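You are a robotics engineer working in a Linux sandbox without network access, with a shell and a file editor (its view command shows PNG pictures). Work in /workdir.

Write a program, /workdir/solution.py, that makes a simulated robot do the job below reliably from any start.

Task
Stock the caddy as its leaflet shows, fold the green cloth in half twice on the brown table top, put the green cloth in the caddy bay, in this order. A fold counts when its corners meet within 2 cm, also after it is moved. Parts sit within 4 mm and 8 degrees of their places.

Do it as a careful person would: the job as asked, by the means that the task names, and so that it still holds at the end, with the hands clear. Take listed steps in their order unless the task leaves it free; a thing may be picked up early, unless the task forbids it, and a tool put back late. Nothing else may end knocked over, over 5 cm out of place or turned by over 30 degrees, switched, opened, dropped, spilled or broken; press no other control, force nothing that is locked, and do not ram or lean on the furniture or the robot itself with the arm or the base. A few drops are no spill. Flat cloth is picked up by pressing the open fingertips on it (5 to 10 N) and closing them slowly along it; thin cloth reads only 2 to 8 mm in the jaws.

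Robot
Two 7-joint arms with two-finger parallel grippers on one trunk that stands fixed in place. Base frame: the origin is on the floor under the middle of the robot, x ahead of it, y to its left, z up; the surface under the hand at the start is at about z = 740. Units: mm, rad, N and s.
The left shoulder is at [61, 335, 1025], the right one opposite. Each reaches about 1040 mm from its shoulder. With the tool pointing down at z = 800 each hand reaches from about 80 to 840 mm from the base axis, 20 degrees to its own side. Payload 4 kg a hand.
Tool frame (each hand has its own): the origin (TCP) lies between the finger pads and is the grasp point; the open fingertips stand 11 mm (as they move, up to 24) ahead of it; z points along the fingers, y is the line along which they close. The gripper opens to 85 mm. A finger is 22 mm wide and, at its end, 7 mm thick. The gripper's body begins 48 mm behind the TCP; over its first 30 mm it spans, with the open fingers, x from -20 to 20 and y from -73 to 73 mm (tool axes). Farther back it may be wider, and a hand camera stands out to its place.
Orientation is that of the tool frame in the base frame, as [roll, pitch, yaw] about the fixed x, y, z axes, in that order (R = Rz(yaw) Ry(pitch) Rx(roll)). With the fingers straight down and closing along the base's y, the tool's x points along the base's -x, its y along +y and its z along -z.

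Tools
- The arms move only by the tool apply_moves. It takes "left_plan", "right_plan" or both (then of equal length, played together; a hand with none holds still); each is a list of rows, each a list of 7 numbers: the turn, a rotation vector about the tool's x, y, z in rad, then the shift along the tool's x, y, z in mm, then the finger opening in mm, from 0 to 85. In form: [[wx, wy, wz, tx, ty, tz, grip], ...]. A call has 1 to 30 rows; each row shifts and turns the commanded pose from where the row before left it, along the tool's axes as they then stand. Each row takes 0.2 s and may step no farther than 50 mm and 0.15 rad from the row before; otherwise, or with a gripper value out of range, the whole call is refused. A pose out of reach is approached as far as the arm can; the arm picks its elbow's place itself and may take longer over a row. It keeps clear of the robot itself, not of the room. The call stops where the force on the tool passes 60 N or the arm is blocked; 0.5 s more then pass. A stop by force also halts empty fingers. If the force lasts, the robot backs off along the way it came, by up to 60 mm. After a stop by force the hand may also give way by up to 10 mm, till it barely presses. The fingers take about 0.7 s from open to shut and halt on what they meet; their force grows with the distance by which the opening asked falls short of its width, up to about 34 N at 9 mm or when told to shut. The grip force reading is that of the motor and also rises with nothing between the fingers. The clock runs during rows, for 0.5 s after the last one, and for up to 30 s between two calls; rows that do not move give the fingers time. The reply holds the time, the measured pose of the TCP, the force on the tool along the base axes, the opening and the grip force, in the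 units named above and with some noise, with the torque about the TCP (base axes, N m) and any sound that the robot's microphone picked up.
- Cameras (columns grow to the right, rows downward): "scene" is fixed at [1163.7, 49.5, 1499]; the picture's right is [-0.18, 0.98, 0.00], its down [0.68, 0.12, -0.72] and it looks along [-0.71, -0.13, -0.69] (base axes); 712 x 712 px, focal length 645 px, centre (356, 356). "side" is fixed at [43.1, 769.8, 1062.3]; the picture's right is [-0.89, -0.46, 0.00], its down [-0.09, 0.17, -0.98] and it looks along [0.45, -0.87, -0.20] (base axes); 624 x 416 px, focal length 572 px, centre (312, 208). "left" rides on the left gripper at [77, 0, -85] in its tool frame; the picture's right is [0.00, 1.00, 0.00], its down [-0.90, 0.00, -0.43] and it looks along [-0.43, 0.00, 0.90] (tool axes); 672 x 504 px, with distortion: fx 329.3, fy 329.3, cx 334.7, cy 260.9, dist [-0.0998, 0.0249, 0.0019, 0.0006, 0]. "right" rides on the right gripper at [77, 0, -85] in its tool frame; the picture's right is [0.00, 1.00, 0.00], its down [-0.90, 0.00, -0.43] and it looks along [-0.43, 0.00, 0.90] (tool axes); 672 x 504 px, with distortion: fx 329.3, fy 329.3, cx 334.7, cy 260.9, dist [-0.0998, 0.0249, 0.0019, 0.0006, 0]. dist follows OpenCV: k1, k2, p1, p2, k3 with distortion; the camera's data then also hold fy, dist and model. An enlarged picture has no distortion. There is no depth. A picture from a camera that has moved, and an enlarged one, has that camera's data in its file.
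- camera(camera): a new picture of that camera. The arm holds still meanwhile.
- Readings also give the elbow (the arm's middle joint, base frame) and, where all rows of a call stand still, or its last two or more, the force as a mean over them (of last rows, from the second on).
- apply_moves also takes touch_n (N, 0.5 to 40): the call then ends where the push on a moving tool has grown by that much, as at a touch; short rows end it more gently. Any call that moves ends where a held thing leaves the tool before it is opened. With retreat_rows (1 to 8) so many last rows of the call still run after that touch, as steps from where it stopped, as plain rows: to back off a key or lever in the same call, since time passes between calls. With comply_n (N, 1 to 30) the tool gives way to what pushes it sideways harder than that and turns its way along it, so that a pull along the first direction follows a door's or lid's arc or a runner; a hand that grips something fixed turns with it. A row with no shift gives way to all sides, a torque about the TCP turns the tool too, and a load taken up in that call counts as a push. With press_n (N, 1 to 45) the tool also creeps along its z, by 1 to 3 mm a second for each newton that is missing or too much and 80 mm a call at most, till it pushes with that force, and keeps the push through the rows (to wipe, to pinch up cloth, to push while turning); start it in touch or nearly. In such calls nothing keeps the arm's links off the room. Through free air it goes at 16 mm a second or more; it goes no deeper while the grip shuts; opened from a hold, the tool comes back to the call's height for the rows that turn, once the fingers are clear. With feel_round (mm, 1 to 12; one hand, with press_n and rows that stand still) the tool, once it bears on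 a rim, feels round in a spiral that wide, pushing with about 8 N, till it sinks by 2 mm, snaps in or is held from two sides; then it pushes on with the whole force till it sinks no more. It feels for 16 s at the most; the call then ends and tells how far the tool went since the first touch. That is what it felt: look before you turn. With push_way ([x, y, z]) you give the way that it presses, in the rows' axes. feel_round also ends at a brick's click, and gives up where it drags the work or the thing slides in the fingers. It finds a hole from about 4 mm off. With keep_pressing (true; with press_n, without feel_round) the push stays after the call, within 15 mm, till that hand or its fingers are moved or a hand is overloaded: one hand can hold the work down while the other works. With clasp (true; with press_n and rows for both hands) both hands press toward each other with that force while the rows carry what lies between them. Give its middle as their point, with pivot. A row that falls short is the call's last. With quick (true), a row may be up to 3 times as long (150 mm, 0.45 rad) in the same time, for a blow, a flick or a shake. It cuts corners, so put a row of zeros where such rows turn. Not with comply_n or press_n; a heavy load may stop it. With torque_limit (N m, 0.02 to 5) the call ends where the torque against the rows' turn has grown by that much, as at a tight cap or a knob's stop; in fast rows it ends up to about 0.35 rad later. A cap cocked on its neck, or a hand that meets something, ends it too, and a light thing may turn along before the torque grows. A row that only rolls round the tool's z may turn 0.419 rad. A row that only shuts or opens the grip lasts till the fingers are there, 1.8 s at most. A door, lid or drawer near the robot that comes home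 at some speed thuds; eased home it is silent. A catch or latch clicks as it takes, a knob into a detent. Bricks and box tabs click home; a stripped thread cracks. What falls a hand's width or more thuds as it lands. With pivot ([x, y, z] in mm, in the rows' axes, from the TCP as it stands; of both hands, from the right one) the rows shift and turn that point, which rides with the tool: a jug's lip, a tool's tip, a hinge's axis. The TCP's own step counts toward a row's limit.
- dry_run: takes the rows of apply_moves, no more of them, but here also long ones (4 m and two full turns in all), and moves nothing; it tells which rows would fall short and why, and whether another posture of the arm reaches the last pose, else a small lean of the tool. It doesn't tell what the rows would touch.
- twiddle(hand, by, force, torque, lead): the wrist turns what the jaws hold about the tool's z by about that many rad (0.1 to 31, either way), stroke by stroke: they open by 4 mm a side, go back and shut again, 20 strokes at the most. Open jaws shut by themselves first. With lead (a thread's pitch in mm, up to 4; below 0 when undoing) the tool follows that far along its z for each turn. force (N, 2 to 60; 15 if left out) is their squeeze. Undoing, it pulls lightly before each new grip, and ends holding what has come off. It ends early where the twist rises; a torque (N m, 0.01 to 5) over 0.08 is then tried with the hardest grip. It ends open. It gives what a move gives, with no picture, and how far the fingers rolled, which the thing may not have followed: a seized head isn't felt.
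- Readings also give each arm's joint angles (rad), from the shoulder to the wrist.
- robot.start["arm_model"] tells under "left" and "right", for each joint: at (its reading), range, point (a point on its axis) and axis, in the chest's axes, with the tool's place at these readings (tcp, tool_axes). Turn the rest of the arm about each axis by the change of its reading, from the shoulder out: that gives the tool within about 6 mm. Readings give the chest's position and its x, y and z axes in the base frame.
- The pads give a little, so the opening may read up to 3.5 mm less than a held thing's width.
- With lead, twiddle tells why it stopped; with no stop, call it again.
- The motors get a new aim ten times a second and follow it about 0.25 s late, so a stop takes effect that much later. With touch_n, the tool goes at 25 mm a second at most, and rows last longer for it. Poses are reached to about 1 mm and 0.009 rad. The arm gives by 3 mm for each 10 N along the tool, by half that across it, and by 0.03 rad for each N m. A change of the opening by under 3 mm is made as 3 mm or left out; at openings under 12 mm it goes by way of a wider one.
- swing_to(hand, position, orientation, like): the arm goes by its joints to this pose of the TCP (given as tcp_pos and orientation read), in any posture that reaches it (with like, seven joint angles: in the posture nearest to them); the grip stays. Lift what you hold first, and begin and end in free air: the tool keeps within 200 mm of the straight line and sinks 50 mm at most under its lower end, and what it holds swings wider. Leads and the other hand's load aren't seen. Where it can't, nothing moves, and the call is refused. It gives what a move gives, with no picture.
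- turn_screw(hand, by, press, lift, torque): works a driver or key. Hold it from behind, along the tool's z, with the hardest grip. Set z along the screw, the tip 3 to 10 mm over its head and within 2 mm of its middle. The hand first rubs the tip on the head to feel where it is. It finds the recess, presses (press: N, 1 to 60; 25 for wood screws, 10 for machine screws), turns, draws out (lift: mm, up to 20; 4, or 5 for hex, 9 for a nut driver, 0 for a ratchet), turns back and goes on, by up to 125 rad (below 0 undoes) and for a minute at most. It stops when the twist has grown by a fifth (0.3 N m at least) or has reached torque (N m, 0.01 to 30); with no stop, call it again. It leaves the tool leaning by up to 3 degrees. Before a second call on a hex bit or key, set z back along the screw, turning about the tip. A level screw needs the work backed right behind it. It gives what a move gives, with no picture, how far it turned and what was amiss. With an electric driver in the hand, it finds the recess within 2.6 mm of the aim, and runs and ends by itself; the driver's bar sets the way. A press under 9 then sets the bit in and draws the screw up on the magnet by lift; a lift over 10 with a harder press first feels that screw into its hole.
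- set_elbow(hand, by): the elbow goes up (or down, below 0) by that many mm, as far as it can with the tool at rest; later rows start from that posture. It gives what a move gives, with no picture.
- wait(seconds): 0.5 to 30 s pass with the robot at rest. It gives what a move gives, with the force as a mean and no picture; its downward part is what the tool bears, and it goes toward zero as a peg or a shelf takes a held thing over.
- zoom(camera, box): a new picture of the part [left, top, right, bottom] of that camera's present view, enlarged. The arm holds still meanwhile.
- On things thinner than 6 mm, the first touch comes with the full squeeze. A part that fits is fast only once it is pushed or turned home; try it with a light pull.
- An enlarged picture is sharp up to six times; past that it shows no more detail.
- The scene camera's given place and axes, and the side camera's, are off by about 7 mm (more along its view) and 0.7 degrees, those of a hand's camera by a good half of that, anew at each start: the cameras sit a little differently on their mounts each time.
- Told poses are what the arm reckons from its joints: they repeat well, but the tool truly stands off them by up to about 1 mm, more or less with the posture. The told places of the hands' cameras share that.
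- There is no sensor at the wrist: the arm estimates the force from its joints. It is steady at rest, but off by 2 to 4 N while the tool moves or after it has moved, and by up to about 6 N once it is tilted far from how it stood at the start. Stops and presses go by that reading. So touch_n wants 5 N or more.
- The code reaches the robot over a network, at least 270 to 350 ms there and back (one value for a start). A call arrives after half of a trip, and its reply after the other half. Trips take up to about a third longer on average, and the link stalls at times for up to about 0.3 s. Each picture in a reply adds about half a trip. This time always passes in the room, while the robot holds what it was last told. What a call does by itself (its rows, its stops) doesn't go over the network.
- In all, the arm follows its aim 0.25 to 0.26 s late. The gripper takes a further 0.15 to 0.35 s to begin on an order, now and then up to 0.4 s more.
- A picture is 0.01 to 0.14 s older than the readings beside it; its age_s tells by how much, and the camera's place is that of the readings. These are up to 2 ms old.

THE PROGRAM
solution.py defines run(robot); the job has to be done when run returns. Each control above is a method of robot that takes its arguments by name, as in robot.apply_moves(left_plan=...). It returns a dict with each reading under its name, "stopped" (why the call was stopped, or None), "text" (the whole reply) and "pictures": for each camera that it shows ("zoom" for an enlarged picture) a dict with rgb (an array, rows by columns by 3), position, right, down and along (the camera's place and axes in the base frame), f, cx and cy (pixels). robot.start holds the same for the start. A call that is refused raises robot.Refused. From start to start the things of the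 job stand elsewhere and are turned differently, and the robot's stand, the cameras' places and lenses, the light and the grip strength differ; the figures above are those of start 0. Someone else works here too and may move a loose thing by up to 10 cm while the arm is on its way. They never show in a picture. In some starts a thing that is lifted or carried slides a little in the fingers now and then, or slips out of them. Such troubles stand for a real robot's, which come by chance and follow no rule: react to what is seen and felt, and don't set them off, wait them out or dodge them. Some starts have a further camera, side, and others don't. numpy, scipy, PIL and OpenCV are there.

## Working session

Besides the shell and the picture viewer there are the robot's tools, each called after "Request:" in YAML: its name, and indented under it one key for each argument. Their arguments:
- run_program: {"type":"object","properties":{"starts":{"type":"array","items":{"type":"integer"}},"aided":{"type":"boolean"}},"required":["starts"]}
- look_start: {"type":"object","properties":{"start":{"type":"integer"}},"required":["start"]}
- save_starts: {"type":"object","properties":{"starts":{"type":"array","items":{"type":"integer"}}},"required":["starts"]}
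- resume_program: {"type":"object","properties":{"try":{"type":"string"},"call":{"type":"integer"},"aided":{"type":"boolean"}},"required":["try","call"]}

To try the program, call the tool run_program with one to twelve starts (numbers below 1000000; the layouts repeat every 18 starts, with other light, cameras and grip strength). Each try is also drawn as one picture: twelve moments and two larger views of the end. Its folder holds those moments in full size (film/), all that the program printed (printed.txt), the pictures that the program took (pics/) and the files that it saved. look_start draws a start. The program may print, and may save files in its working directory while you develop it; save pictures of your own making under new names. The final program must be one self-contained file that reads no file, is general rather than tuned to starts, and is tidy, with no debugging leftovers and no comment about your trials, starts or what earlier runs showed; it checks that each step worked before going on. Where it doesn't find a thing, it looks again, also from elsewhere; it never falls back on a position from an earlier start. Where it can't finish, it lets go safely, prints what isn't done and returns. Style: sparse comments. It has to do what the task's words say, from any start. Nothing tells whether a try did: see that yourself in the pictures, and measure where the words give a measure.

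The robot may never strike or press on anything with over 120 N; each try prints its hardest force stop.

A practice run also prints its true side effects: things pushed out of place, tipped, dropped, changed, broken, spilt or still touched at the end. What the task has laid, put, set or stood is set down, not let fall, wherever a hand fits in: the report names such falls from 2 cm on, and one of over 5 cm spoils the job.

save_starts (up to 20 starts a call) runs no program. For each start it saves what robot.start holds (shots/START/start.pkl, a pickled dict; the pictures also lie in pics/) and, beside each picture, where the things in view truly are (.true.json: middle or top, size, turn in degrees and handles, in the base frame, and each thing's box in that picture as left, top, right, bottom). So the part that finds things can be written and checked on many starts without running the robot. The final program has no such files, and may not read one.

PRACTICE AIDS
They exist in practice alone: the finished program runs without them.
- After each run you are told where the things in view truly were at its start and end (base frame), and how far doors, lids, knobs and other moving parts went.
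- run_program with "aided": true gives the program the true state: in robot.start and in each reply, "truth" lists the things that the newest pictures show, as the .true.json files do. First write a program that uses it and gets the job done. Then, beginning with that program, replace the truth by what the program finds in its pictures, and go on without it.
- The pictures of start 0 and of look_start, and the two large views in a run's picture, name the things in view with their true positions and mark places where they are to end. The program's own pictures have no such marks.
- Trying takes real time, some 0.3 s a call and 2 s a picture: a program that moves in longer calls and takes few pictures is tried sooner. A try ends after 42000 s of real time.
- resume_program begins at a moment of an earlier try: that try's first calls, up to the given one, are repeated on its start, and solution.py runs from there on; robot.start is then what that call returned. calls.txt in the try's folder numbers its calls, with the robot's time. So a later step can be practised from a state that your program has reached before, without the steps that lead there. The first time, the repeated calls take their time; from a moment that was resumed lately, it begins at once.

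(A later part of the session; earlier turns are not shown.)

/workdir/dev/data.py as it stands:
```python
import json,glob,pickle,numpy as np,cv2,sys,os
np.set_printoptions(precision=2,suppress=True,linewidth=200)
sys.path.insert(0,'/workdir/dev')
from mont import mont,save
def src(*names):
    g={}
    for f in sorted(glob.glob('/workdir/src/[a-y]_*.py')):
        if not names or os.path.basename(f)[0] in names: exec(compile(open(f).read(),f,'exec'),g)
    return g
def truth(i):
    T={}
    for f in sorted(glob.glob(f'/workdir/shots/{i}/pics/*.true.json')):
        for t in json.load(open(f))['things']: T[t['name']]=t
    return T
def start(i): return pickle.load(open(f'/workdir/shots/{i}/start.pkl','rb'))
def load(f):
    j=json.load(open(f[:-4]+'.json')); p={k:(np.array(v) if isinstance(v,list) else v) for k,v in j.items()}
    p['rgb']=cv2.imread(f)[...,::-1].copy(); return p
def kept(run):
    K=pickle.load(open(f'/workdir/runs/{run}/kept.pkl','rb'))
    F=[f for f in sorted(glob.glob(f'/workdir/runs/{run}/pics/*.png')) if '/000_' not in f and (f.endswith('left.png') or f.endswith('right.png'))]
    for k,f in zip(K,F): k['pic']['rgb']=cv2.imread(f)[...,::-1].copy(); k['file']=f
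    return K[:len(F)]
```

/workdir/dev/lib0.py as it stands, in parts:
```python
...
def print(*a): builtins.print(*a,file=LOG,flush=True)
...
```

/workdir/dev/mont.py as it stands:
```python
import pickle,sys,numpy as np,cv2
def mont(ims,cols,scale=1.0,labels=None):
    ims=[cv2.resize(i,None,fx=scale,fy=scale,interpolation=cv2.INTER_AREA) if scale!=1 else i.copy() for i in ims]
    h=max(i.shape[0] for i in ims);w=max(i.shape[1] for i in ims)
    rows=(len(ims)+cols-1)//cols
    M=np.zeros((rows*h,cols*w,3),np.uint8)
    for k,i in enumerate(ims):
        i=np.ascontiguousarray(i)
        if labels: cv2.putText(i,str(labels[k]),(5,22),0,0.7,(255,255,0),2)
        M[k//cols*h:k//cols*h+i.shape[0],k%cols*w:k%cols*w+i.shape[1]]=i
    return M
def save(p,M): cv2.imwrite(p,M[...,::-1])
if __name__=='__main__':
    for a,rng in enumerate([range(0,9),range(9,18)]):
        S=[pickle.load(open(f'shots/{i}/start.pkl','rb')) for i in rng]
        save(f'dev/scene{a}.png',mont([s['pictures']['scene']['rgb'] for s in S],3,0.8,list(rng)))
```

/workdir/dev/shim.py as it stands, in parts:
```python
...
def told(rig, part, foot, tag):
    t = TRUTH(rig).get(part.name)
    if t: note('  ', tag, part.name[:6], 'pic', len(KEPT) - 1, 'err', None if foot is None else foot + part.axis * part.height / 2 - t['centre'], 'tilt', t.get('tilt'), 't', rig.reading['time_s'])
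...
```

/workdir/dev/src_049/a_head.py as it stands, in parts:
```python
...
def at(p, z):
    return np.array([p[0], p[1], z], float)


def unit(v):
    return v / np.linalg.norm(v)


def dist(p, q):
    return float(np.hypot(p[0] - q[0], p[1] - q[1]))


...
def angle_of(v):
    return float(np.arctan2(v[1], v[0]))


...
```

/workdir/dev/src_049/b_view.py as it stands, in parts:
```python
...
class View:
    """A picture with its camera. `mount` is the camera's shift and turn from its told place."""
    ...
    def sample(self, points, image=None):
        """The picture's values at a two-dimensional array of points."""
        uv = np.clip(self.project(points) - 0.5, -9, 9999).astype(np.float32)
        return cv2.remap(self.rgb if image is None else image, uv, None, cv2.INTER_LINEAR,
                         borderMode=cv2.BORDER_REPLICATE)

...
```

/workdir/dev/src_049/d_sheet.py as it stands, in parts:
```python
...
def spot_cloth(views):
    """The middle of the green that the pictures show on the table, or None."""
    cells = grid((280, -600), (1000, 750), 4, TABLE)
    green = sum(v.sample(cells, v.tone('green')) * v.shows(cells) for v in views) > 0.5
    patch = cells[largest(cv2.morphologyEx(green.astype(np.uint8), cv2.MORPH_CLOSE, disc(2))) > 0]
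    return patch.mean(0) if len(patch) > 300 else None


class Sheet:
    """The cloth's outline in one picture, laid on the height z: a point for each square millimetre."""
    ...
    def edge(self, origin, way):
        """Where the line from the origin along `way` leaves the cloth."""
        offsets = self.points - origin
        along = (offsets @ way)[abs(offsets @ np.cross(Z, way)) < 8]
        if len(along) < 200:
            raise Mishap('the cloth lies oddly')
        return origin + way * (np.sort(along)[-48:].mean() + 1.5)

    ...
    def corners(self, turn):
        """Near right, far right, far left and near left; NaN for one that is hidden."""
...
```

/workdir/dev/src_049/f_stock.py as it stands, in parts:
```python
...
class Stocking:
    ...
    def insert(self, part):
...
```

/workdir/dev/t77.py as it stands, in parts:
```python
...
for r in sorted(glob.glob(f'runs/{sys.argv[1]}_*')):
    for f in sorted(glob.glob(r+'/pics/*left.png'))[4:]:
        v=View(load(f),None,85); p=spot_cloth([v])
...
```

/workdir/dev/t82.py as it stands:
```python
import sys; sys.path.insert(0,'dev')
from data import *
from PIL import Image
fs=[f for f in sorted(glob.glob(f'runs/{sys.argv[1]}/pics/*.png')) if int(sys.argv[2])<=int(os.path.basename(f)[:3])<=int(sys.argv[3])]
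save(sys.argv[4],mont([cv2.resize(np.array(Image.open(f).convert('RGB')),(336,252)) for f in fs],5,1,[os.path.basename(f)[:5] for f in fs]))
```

View /workdir/dev/a.png

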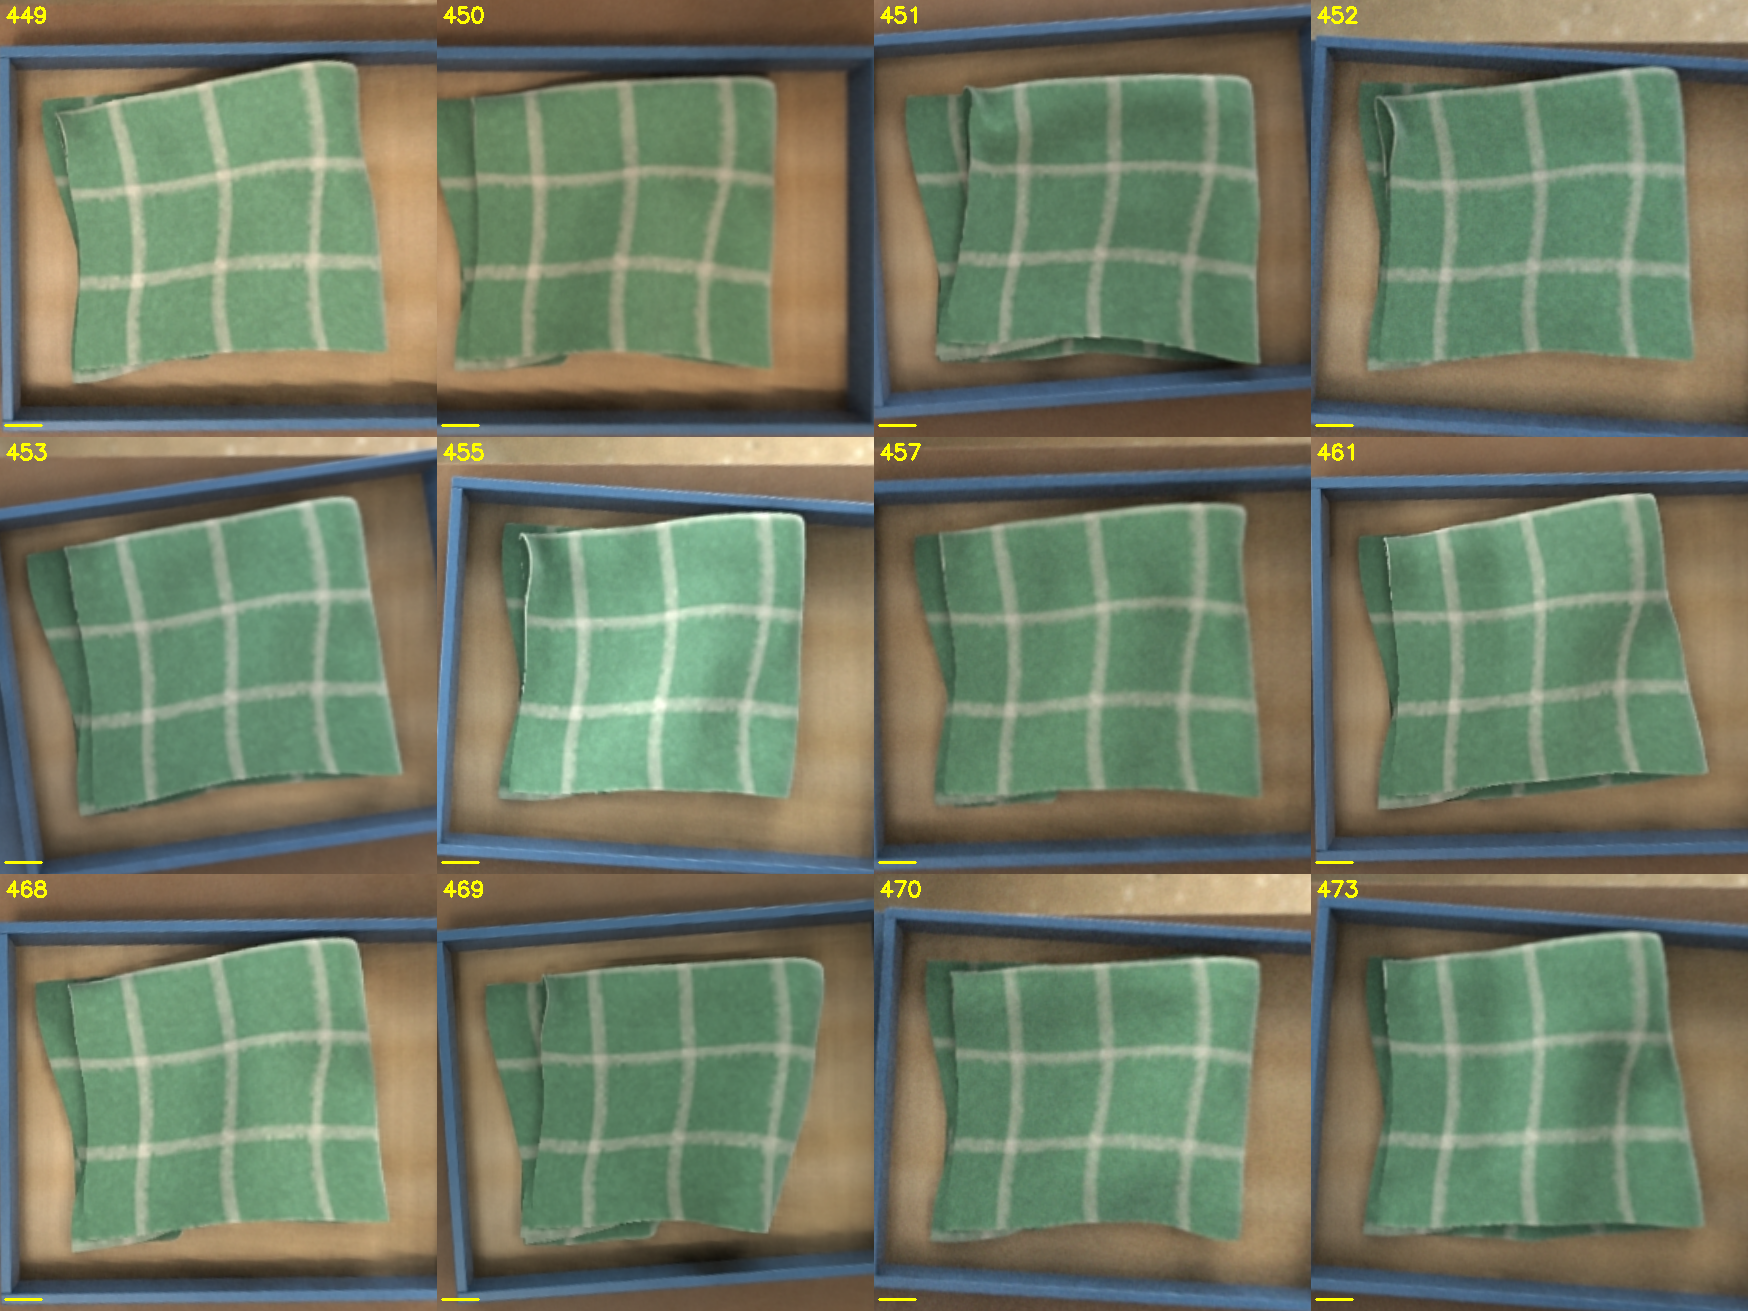

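```bash
cd /workdir; python3 dev/t82.py 050_start453 14 88 dev/b.png; python3 dev/t82.py 050_start469 14 72 dev/c.png; for s in 453 469; do sed -n 13,52p runs/050_start$s/calls.txt | awk '{printf "%s:%s%s ", $1,$2,substr($4,1,1)}'; echo; done; sed -n 1,200p src/d_parts.py | grep -n -A14 'def leaflet_parts'
```

```text
13:35.8a 14:38.0a 15:40.7a 16:41.0c 17:47.1a 18:48.7a 19:51.9a 20:52.2c 21:56.0a 22:56.3c 23:60.1a 24:60.4c 25:65.4a 26:65.7c 27:67.1a 28:67.4c 29:68.7a 30:70.9a 31:73.4a 32:73.7c 33:75.7a 34:77.3a 35:81.2a 36:81.5c 37:85.3a 38:85.6c 39:89.4a 40:89.7c 41:92.5a 42:92.8c 43:94.4a 44:94.7c 45:96.0a 46:98.2a 47:100.7a 48:101.0c 49:104.0a 50:105.5a 51:108.9a 52:109.2c 
13:35.3a 14:37.6a 15:40.1a 16:40.4c 17:44.0a 18:45.4a 19:48.6a 20:48.9c 21:52.7a 22:53.1c 23:56.9a 24:57.2c 25:63.3a 26:63.6c 27:65.0a 28:65.4c 29:66.6a 30:69.4a 31:71.4a 32:71.7c 33:75.5a 34:76.6a 35:79.0a 36:80.5a 37:81.5a 38:83.3a 39:85.7a 40:86.1c 41:89.9a 42:90.2c 43:94.0a 44:94.4c 45:99.5a 46:99.8c 47:101.3a 48:101.6c 49:102.8a 50:105.2a 51:107.2a 52:107.5c 
32:def leaflet_parts():
33-    """The parts in the order of the leaflet's steps, each with its seat in the caddy."""
34-    wide, narrow = ((x, y, Caddy.FLOOR) for x, y, _ in Caddy.HOLES)
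35-    return [Part('filler tub', 24.5, 42, ('red', 24.4, 34.2, 41.7), (23.6, 0.7, 34), 25, wide),
36-            Part('roller sleeve', 17, 76, ('yellow', 16.7, 1.7, 76.1), None, 44, (*Caddy.PEG, Caddy.BLOCK)),
37-            Part('stain bottle', 14.5, 66, ('grey', 10.4, 51.3, 66), (14.4, 0.5, 44), 24, narrow)]
38-
39-
40-def outline_hits(view, part, foot, axis, reach, caddy):
41-    """Seeks the mark's outline in the picture; given the caddy, all of the part's outline that is not sunk in it.
42-
43-    Gives how many places were tried, and a row for each hit: eye, tangent plane's normal, rim's radius and height."""
44-    sight = unit(foot + part.mark_middle * axis - view.eye)
45-    side = unit(np.cross(axis, sight))
46-    ways = ring(60) @ np.array([side, np.cross(sight, side), sight])
```

View /workdir/dev/b.png

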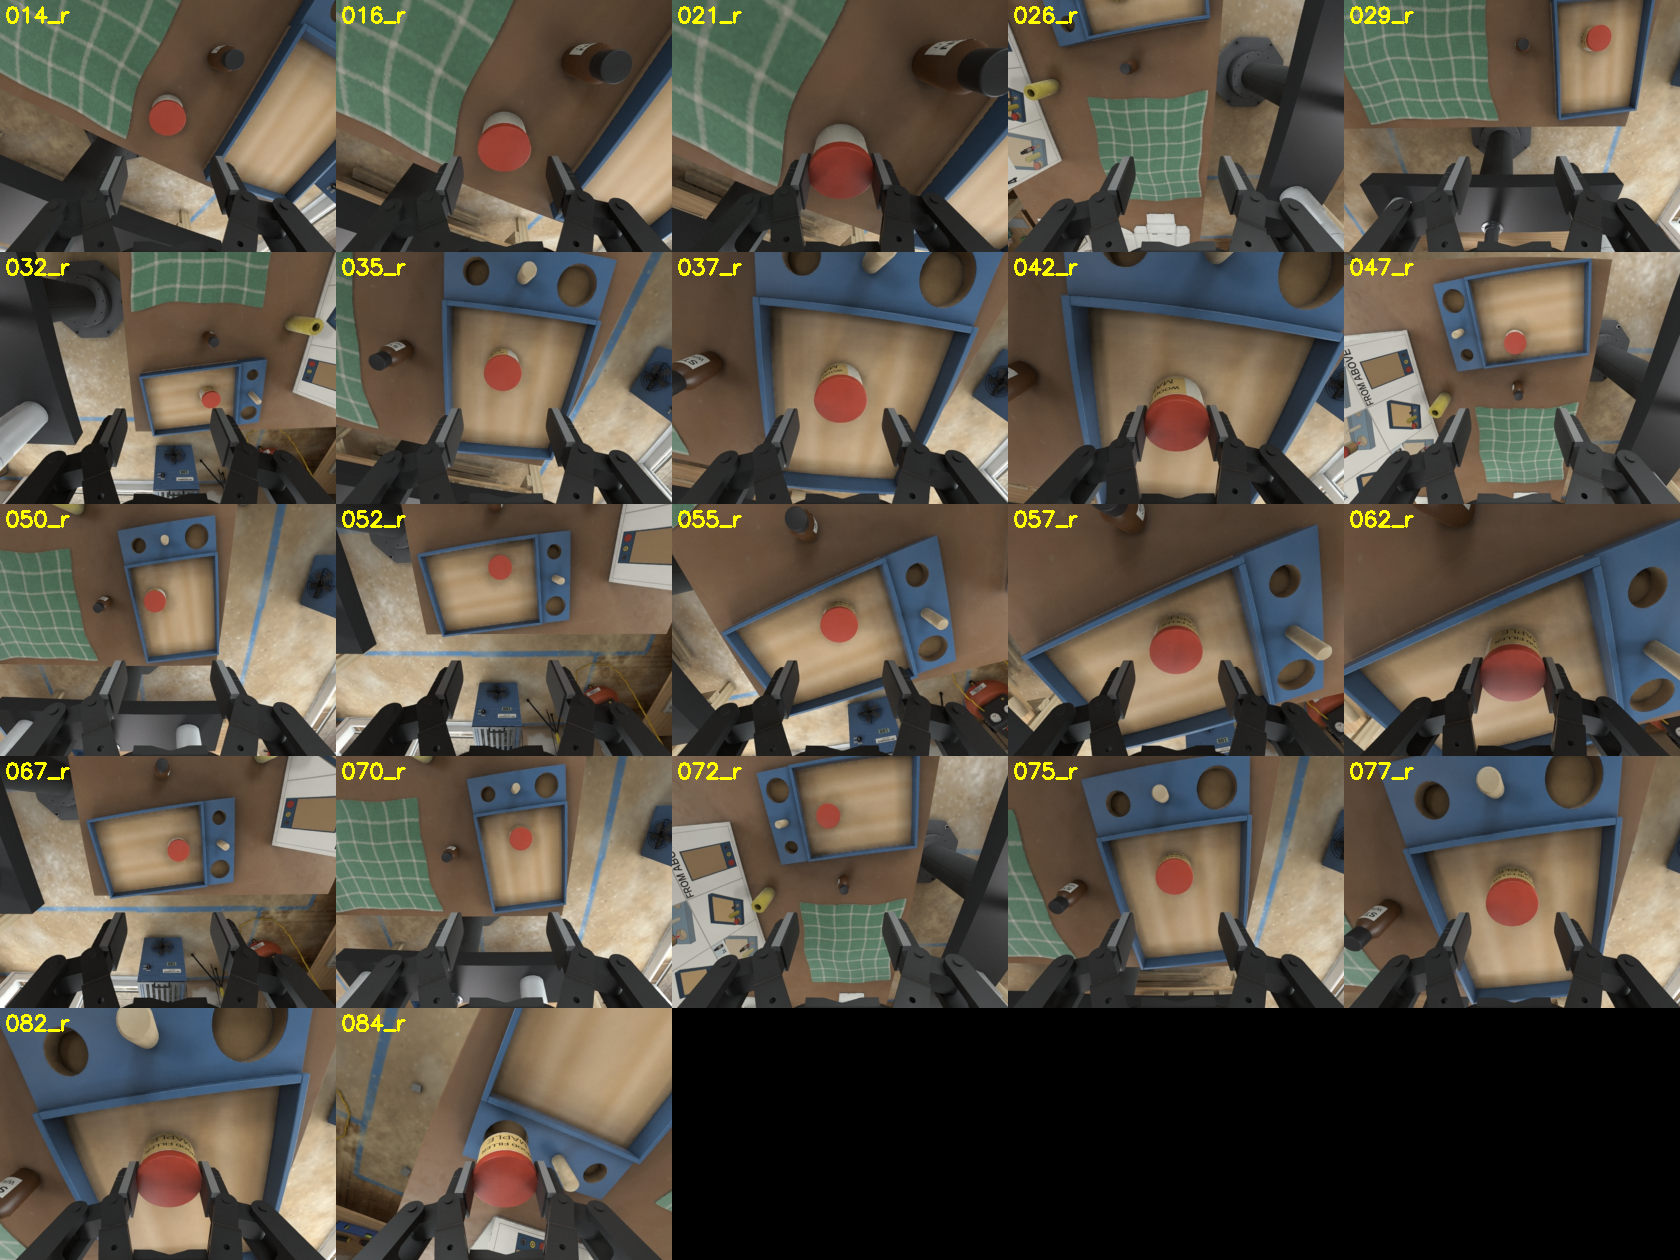

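View /workdir/dev/c.png

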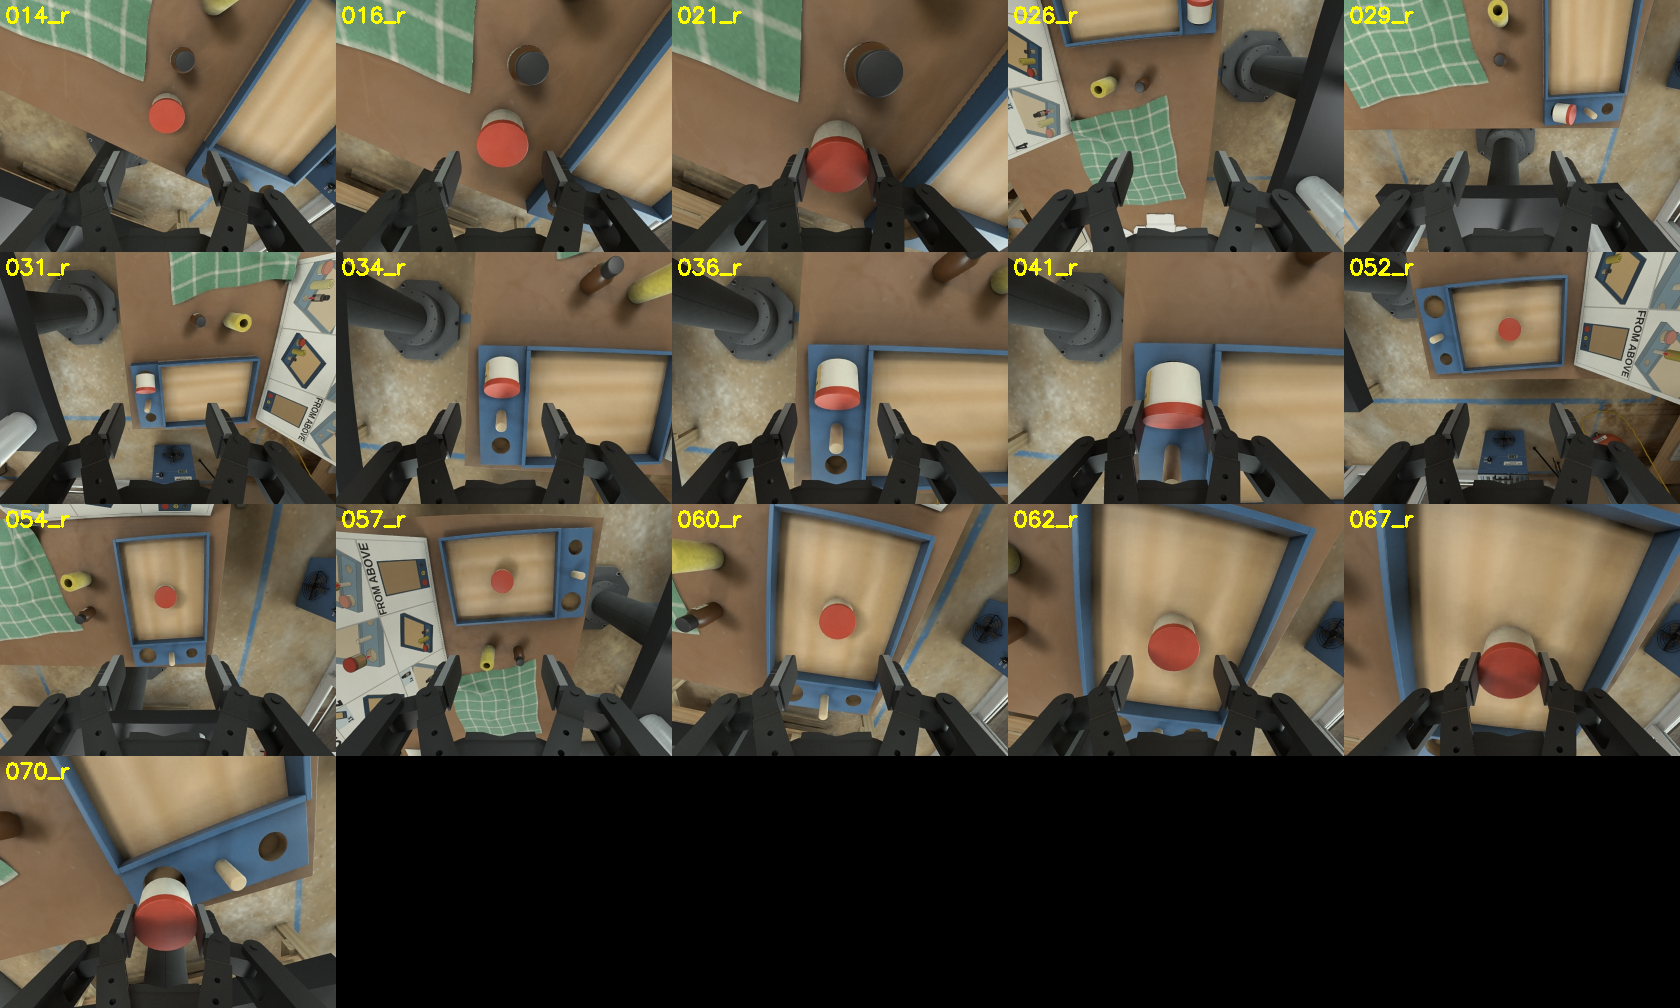

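```bash
cd /workdir; for r in runs/048_* runs/043_* runs/038_*; do [ -f $r/log.txt ] || continue; echo -n "${r:5} "; grep -E '^(grip|MISHAP|STOP)' $r/log.txt | awk '/^grip/{printf "| %s w%s F%s ", substr($3,1,4), $4, $5} /^STOP/{printf "STOP(%s) ", substr($0,6,40)} /^MISHAP/{printf "M "}'; echo; done; python3 dev/t82.py 050_start451 16 47 dev/b.png; python3 dev/t82.py 050_start470 16 47 dev/c.png; python3 - <<'E'
from PIL import Image
a,b=Image.open('/workdir/dev/b.png'),Image.open('/workdir/dev/c.png'); m=Image.new('RGB',(max(a.width,b.width),a.height+b.height)); m.paste(a,(0,0)); m.paste(b,(0,a.height)); m.save('/workdir/dev/c.png')
E
```

```text
048_start421 | tub w48.5 F16.8 STOP(stopped in row 16 (right hand): the held) M | tub w48.5 F16.7 | slee w34.9 F21.9 STOP(stopped in row 10 (right hand): the forc) STOP(stopped in row 3 (right hand): it sank a) | slee w33.7 F16.7 | slee w34.9 F21.8 | slee w34.9 F21.8 | bott w28.7 F16.7 STOP(stopped in row 6 (right hand): the force) 
048_start423 | tub w48.8 F23.2 | slee w34.5 F38.6 | bott w28.5 F30.6 
048_start424 | tub w48.4 F24.6 | slee w33.6 F31.3 | bott w28.4 F32.1 
048_start425 M | tub w48.4 F18.8 | slee w34.4 F23.6 | bott w28.8 F18.7 
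048_start429 | tub w48.4 F23.1 | slee w34.4 F29.2 | bott w28.4 F23.7 
048_start430 | tub w48.4 F18.7 | slee w34.4 F23.4 | bott w28.8 F23.8 
048_start431 | tub w48.6 F20.8 | slee w35.0 F26.1 | bott w28.9 F20.7 
048_start432 | tub w48.8 F19.6 STOP(stopped in row 6 (right hand): the force) STOP(stopped in row 3 (right hand): it sank a) | slee w34.1 F24.6 | bott w28.8 F19.4 STOP(stopped in row 7 (right hand): the held ) M | bott w28.4 F19.2 STOP(stopped in row 7 (right hand): the force) | bott w28.8 F19.7 STOP(stopped in row 22 (right hand): the held) M | bott w28.8 F19.1 
048_start433 | tub w48.4 F26.2 | slee w34.4 F34.5 | bott w28.8 F25.8 
048_start434 | tub w48.8 F42.4 STOP(stopped in row 17 (right hand): the held) M | tub w48.8 F41.6 | slee w34.9 F43.3 | bott w28.7 F42.2 
048_start435 | tub w47.9 F21.0 | slee w34.6 F23.6 | bott w28.9 F23.5 
048_start437 | tub w48.4 F33.1 | slee w34.7 F33.3 | bott w28.8 F33.3 
043_start378 | tub w48.7 F20.2 | slee w34.3 F26.8 | bott w28.8 F23.3 
043_start379 | tub w48.3 F17.1 | slee w34.6 F22.5 | bott w28.8 F17.2 
043_start380 | tub w48.8 F21.1 | slee w33.5 F24.4 | bott w28.9 F21.5 
043_start381 | tub w48.1 F20.0 | slee w34.3 F21.0 | bott w28.9 F20.4 
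043_start382 | tub w48.7 F17.8 | slee w34.7 F23.3 STOP(stopped in row 17 (right hand): the held) M | slee w34.7 F23.3 | bott w28.8 F17.1 
043_start383 | tub w48.9 F20.8 | slee w34.8 F21.3 | bott w28.8 F21.2 
043_start390 | tub w48.7 F22.0 | slee w34.5 F24.5 | bott w28.7 F21.0 
043_start391 M | tub w48.7 F26.9 | slee w34.9 F27.4 | bott w28.8 F27.9 
043_start392 | tub w48.5 F20.4 | slee w34.8 F20.5 | bott w28.5 F20.5 
043_start393 | tub w48.3 F21.9 | slee w34.6 F21.9 | bott w28.5 F21.5 M M M 
043_start394 | tub w48.4 F21.1 STOP(stopped in row 5 (right hand): the held ) M M | tub w48.7 F21.3 | slee w34.7 F21.7 | bott w28.8 F21.5 
043_start395 | tub w49.0 F32.4 | slee w34.7 F40.7 | bott w28.9 F32.8 
038_start330 | tub w48.8 F21.6 | slee w34.4 F26.4 STOP(stopped in row 20 (right hand): the held) M | slee w34.0 F26.8 | bott w28.8 F27.6 STOP(stopped in row 11 (right hand): the held) M | bott w28.8 F26.7 STOP(stopped in row 7 (right hand): the force) | bott w28.8 F24.3 STOP(stopped in row 6 (right hand): the force) 
038_start331 | tub w48.5 F19.1 | slee w34.8 F25.3 | bott w28.9 F19.5 
038_start332 M | tub w48.1 F17.4 | slee w33.5 F21.9 | bott w28.9 F19.9 
038_start333 | tub w48.8 F24.0 | slee w34.4 F24.1 | bott w28.3 F24.0 
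038_start334 | tub w48.3 F25.0 | slee w33.6 F31.8 | bott w28.7 F32.6 
038_start335 | tub w48.3 F23.6 STOP(stopped in row 5 (right hand): the force) STOP(stopped in row 3 (right hand): it sank a) | slee w34.4 F31.5 | bott w28.8 F23.1 
038_start336 | tub w48.8 F21.9 | slee w34.4 F21.6 STOP(stopped in row 13 (right hand): the held) M | slee w33.5 F22.0 | bott w28.8 F22.3 STOP(stopped in row 8 (right hand): the held ) M | bott w28.8 F22.0 
038_start337 | tub w48.4 F22.9 STOP(stopped in row 10 (right hand): the held) M | tub w42.0 F29.0 STOP(stopped in row 7 (right hand): the force) M M STOP(stopped in row 11 (right hand): the forc) M M STOP(stopped in row 12 (right hand): the forc) M M STOP(stopped in row 11 (right hand): the forc) M M STOP(stopped in row 11 (right hand): the forc) 
038_start338 | tub w48.4 F19.7 | slee w34.8 F32.0 | bott w28.3 F22.7 
038_start339 | tub w48.0 F18.2 | slee w34.3 F24.9 | bott w29.5 F24.7 STOP(stopped in row 22 (right hand): the held) M | bott w28.8 F18.9 STOP(stopped in row 7 (right hand): the force) | bott w28.8 F19.2 STOP(stopped in row 7 (right hand): the force) | bott w28.8 F20.1 
038_start340 | tub w48.3 F25.7 | slee w34.7 F37.8 | bott w28.8 F25.9 
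038_start341 | tub w48.6 F18.8 | slee w34.6 F22.6 | bott w28.7 F18.6 
```

View /workdir/dev/c.png

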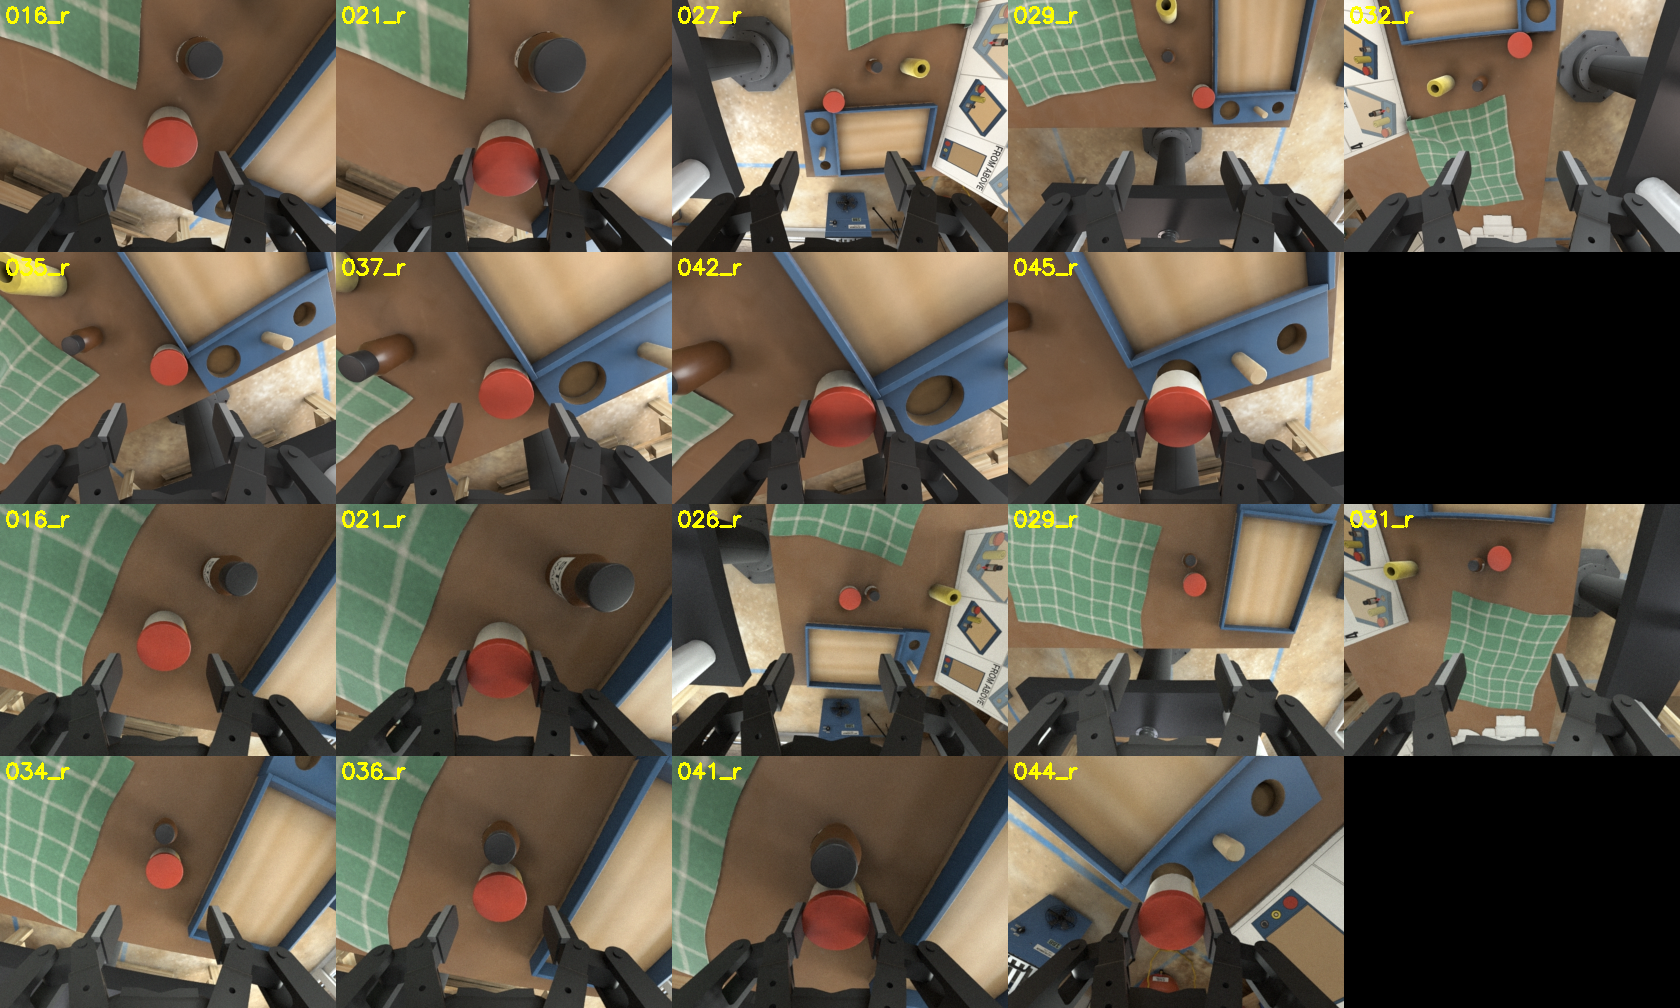

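```bash
cd /workdir; cat > dev/t83.py <<'E'
import sys,pickle; sys.path.insert(0,'dev')
from data import *
g=src(); g['note']=lambda *a:None; globals().update(g)
np.set_printoptions(precision=2,suppress=True,linewidth=220)
crease=dict(zip([436,438,439,440,441,442,443,444,445,446,447,448,449,450,451,452,453,455,457,461,468,469,470,473],
 [16,15.5,21,11.5,23.6,14,21,17.6,24.6,17.8,14,16,11,22,34,11,22,12,14,15,18,32,15,10]))
R=[];ims=[];lab=[]
for run in ('049','050'):
  for v in np.loadtxt(f'dev/r{run}.txt'):
    n=int(v[0]); r=f'runs/{run}_start{n}'
    a=np.radians((v[3]+180)%180-90); Q=v[13:].reshape(4,3)[:,:2]@np.array([[np.cos(a),-np.sin(a)],[np.sin(a),np.cos(a)]])
    d=Q[:2].mean(0)-Q[2:].mean(0); best=None
    for f in sorted(glob.glob(r+'/pics/*left.png'))[4:]:
        w=View(load(f),None,85); p=spot_cloth([w])
        if p is None or w.told[2]<1000: continue
        try: s=Sheet(w,p,744)
        except Exception: continue
        if 47000<s.area<66000: best=s,w
    s,w=best; C=s.corners(0); across=unit(C[3]-C[0]); inward=np.cross(across,Z); m=(C[0]+C[3])/2
    e=lambda t,q:(s.edge(m+t*across+70*inward,q*inward)-m)@inward
    row=[n%18,crease[n],d[1],d[0],(C[1]-C[2])@inward,np.mean([e(-t,1)-e(t,1) for t in (110,130,150)]),np.mean([e(-t,-1)-e(t,-1) for t in (110,130,150)]),dist(C[0],C[3]),(C[1]-C[0])@across,(C[2]-C[3])@across,57.3*angle_of(inward),C[0,0]%50,C[3,1]]
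    R.append(row); print(n,' '.join('%6.1f'%x for x in row))
    if n in (451,469,445,449,470,441):
        a,b=np.meshgrid(np.arange(120,-120,-0.8),np.arange(220,-220,-0.8),indexing='ij')
        ims.append(w.sample(at(s.centre,744)+a[...,None]*inward+b[...,None]*across).astype(np.uint8).copy()); lab.append(str(n))
R=np.array(R); np.save('dev/t83.npy',R); print('   ',' '.join('%6.1f'%x for x in R.mean(0))); print('   ',' '.join('%6.1f'%x for x in R.std(0)))
print(np.corrcoef(R.T)[1:4]); k=R[:,0]!=1; print(np.corrcoef(R[k].T)[1:4]); save('dev/a.png',mont(ims,3,1,lab))
E
echo "        lay crease     u'      s farDif farEdg nearEd length  bowR   bowL   turn    C0x    C3y"; python3 dev/t83.py
```

```text
        lay crease     u'      s farDif farEdg nearEd length  bowR   bowL   turn    C0x    C3y
436    4.0   16.0   -1.4    7.0   -2.5   -0.8    0.6  370.5   14.5   13.5   -9.3    5.2  158.8
438    6.0   15.5   -0.7    6.5   -1.5   -1.1   -0.3  362.0   12.6   14.2   -9.2    5.6  179.5
439    7.0   21.0    2.5   -1.0   -1.4   -1.1   -0.9  367.2   13.9   13.4   -8.9   47.0  298.2
440    8.0   11.5   -2.5    8.0   -1.4   -0.3    0.2  367.5   14.0   13.1   -8.7    4.2  186.5
441    9.0   23.6   -1.9    3.1   -2.0   -1.1   -2.1  367.6   15.4   13.4   -9.1    3.3  200.0
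442   10.0   14.0    1.7    9.1  -10.6   -8.1   -2.7  360.6    5.6    9.3   -9.2    5.8  206.7
443   11.0   21.0   -3.0    1.9   -1.9   -1.5   -0.4  374.3   15.5   14.4   -9.8   48.1  164.4
444   12.0   17.6   -0.1    5.0   -1.1    0.2    2.1  375.6   14.8   13.4   -8.7    0.4  212.3
445   13.0   24.6   -5.7    6.8   -2.9   -1.7   -1.8  372.5   15.0   13.7   -9.2    0.6  166.8
446   14.0   17.8    1.0    4.0   -2.5   -0.7   -0.2  371.2   15.1   13.7   -8.2    9.0  250.7
447   15.0   14.0    3.0    4.5   -0.5   -0.1    1.3  362.3   14.3   14.1   -8.6    7.6  262.3
448   16.0   16.0   -1.0    7.1    0.3    1.1   -0.4  365.8   16.5   13.5   -9.5    0.7  223.6
449   17.0   11.0    4.9    8.1  -12.8   -9.1   -2.9  374.8    5.2    9.9   -8.8    4.9  161.4
450    0.0   22.0   -2.5    3.0   -3.3   -2.0   -0.6  361.5   11.4   13.7   -8.9    8.6  206.5
451    1.0   34.0   -7.9   -1.6   -3.1   -1.3   -0.9  366.5   18.0    9.5   -8.9    4.0  313.1
452    2.0   11.0    5.3    4.7   -8.2   -6.2   -4.1  365.3    7.8   11.8   -8.7    5.0  187.0
453    3.0   22.0   -2.2    1.2    1.1    0.9    1.0  368.1   15.4   15.1   -9.5    5.3  264.2
455    5.0   12.0    5.0    7.7   -5.7   -4.1   -2.1  365.5    9.9   12.4   -8.0    7.3  305.6
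457    7.0   14.0   -4.2   10.4   -3.3   -3.1   -2.3  360.0   10.1   12.8   -9.6    2.1  298.2
461   11.0   15.0   -0.1    4.5   -0.8    0.1    0.9  367.2   14.0   14.2   -9.4    6.5  163.8
468    0.0   18.0   -0.5    4.0   -1.4   -0.8   -0.4  363.2   13.4   14.1   -9.0    9.3  209.2
469    1.0   32.0   -7.4   -1.0   -1.9   -0.5   -0.2  358.4   14.3   12.7   -9.2    3.9  309.9
470    2.0   15.0    4.4    6.8   -7.8   -5.0   -2.2  366.9    8.6   10.7   -8.3   46.4  189.1
473    5.0   10.0   -1.5    7.1   -3.4   -2.2   -1.2  372.3   13.1   13.4   -9.1   48.9  312.2
       7.5   17.9   -0.6    4.9   -3.3   -2.0   -0.8  367.0   12.9   12.9   -9.0   12.1  226.3
       5.2    6.1    3.6    3.2    3.3    2.6    1.5    4.7    3.3    1.5    0.4   16.1   54.2
[[-0.3   1.   -0.73 -0.78  0.35  0.39  0.21 -0.13  0.57  0.   -0.25 -0.11  0.27]
 [ 0.22 -0.73  1.    0.35 -0.5  -0.51 -0.3   0.11 -0.63 -0.18  0.56  0.19 -0.21]
 [ 0.34 -0.78  0.35  1.   -0.41 -0.43 -0.32  0.04 -0.54 -0.17  0.11 -0.18 -0.33]]
[[-0.03  1.   -0.53 -0.63  0.46  0.45  0.25  0.12  0.54  0.49 -0.32  0.01 -0.14]
 [ 0.   -0.53  1.    0.01 -0.58 -0.54 -0.33 -0.07 -0.59 -0.56  0.66  0.13  0.11]
 [ 0.16 -0.63  0.01  1.   -0.46 -0.44 -0.35 -0.16 -0.48 -0.55  0.1  -0.34 -0.07]]
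```

View /workdir/dev/a.png

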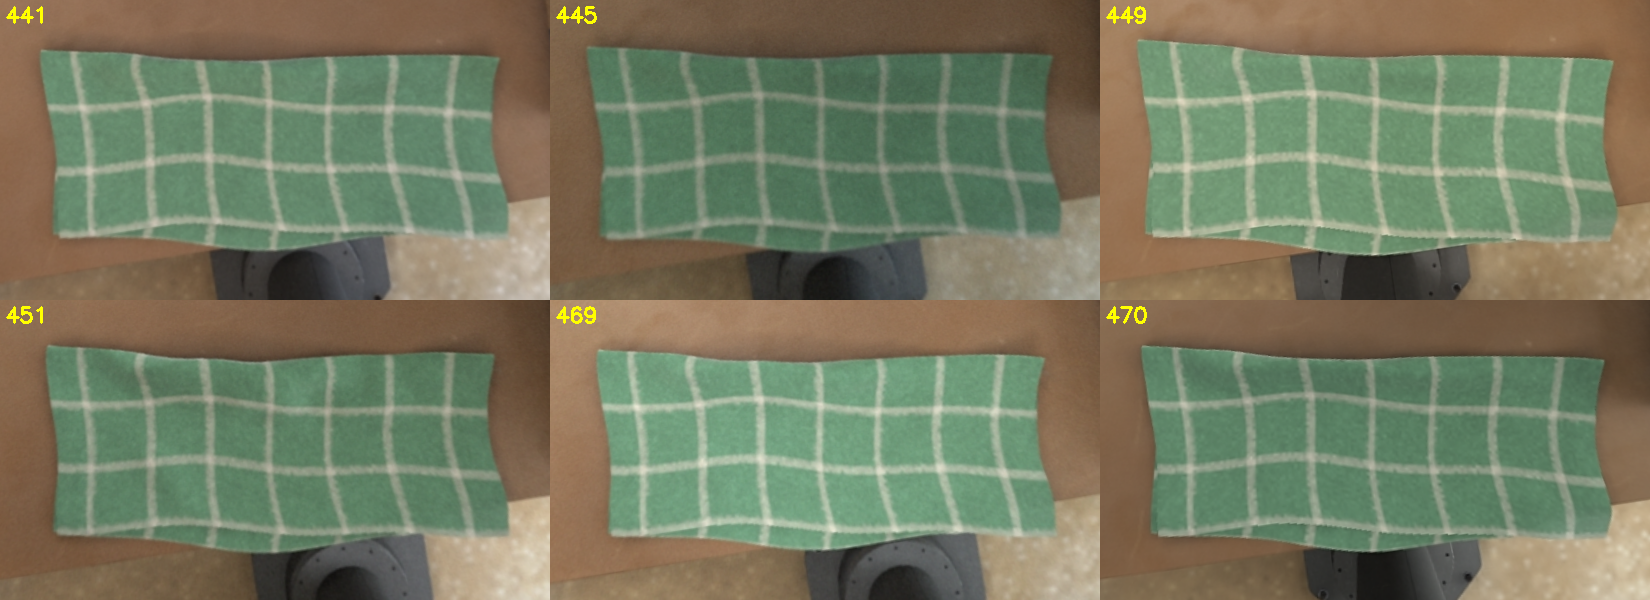

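```bash
cd /workdir; cmp solution.py dev/final_049.py && echo same; wc solution.py; ls; ls src; cat dev/final.sh
```

```text
same
 1533  9870 78489 solution.py
__pycache__
dev
pics
runs
shots
solution.py
src
start0
a_head.py
b_view.py
c_caddy.py
d_parts.py
d_sheet.py
e_arm.py
f_stock.py
g_fold.py
h_main.py
#!/bin/bash
cd /workdir; cat src/[a-y]_*.py | grep -v '#dev$' | sed 's/except Mishap as mishap:/except Mishap:/' > ${1:-solution.py}; python3 -m pyflakes ${1:-solution.py}; python3 -c "compile(open('${1:-solution.py}').read(),'s','exec')"; wc -l ${1:-solution.py}
```

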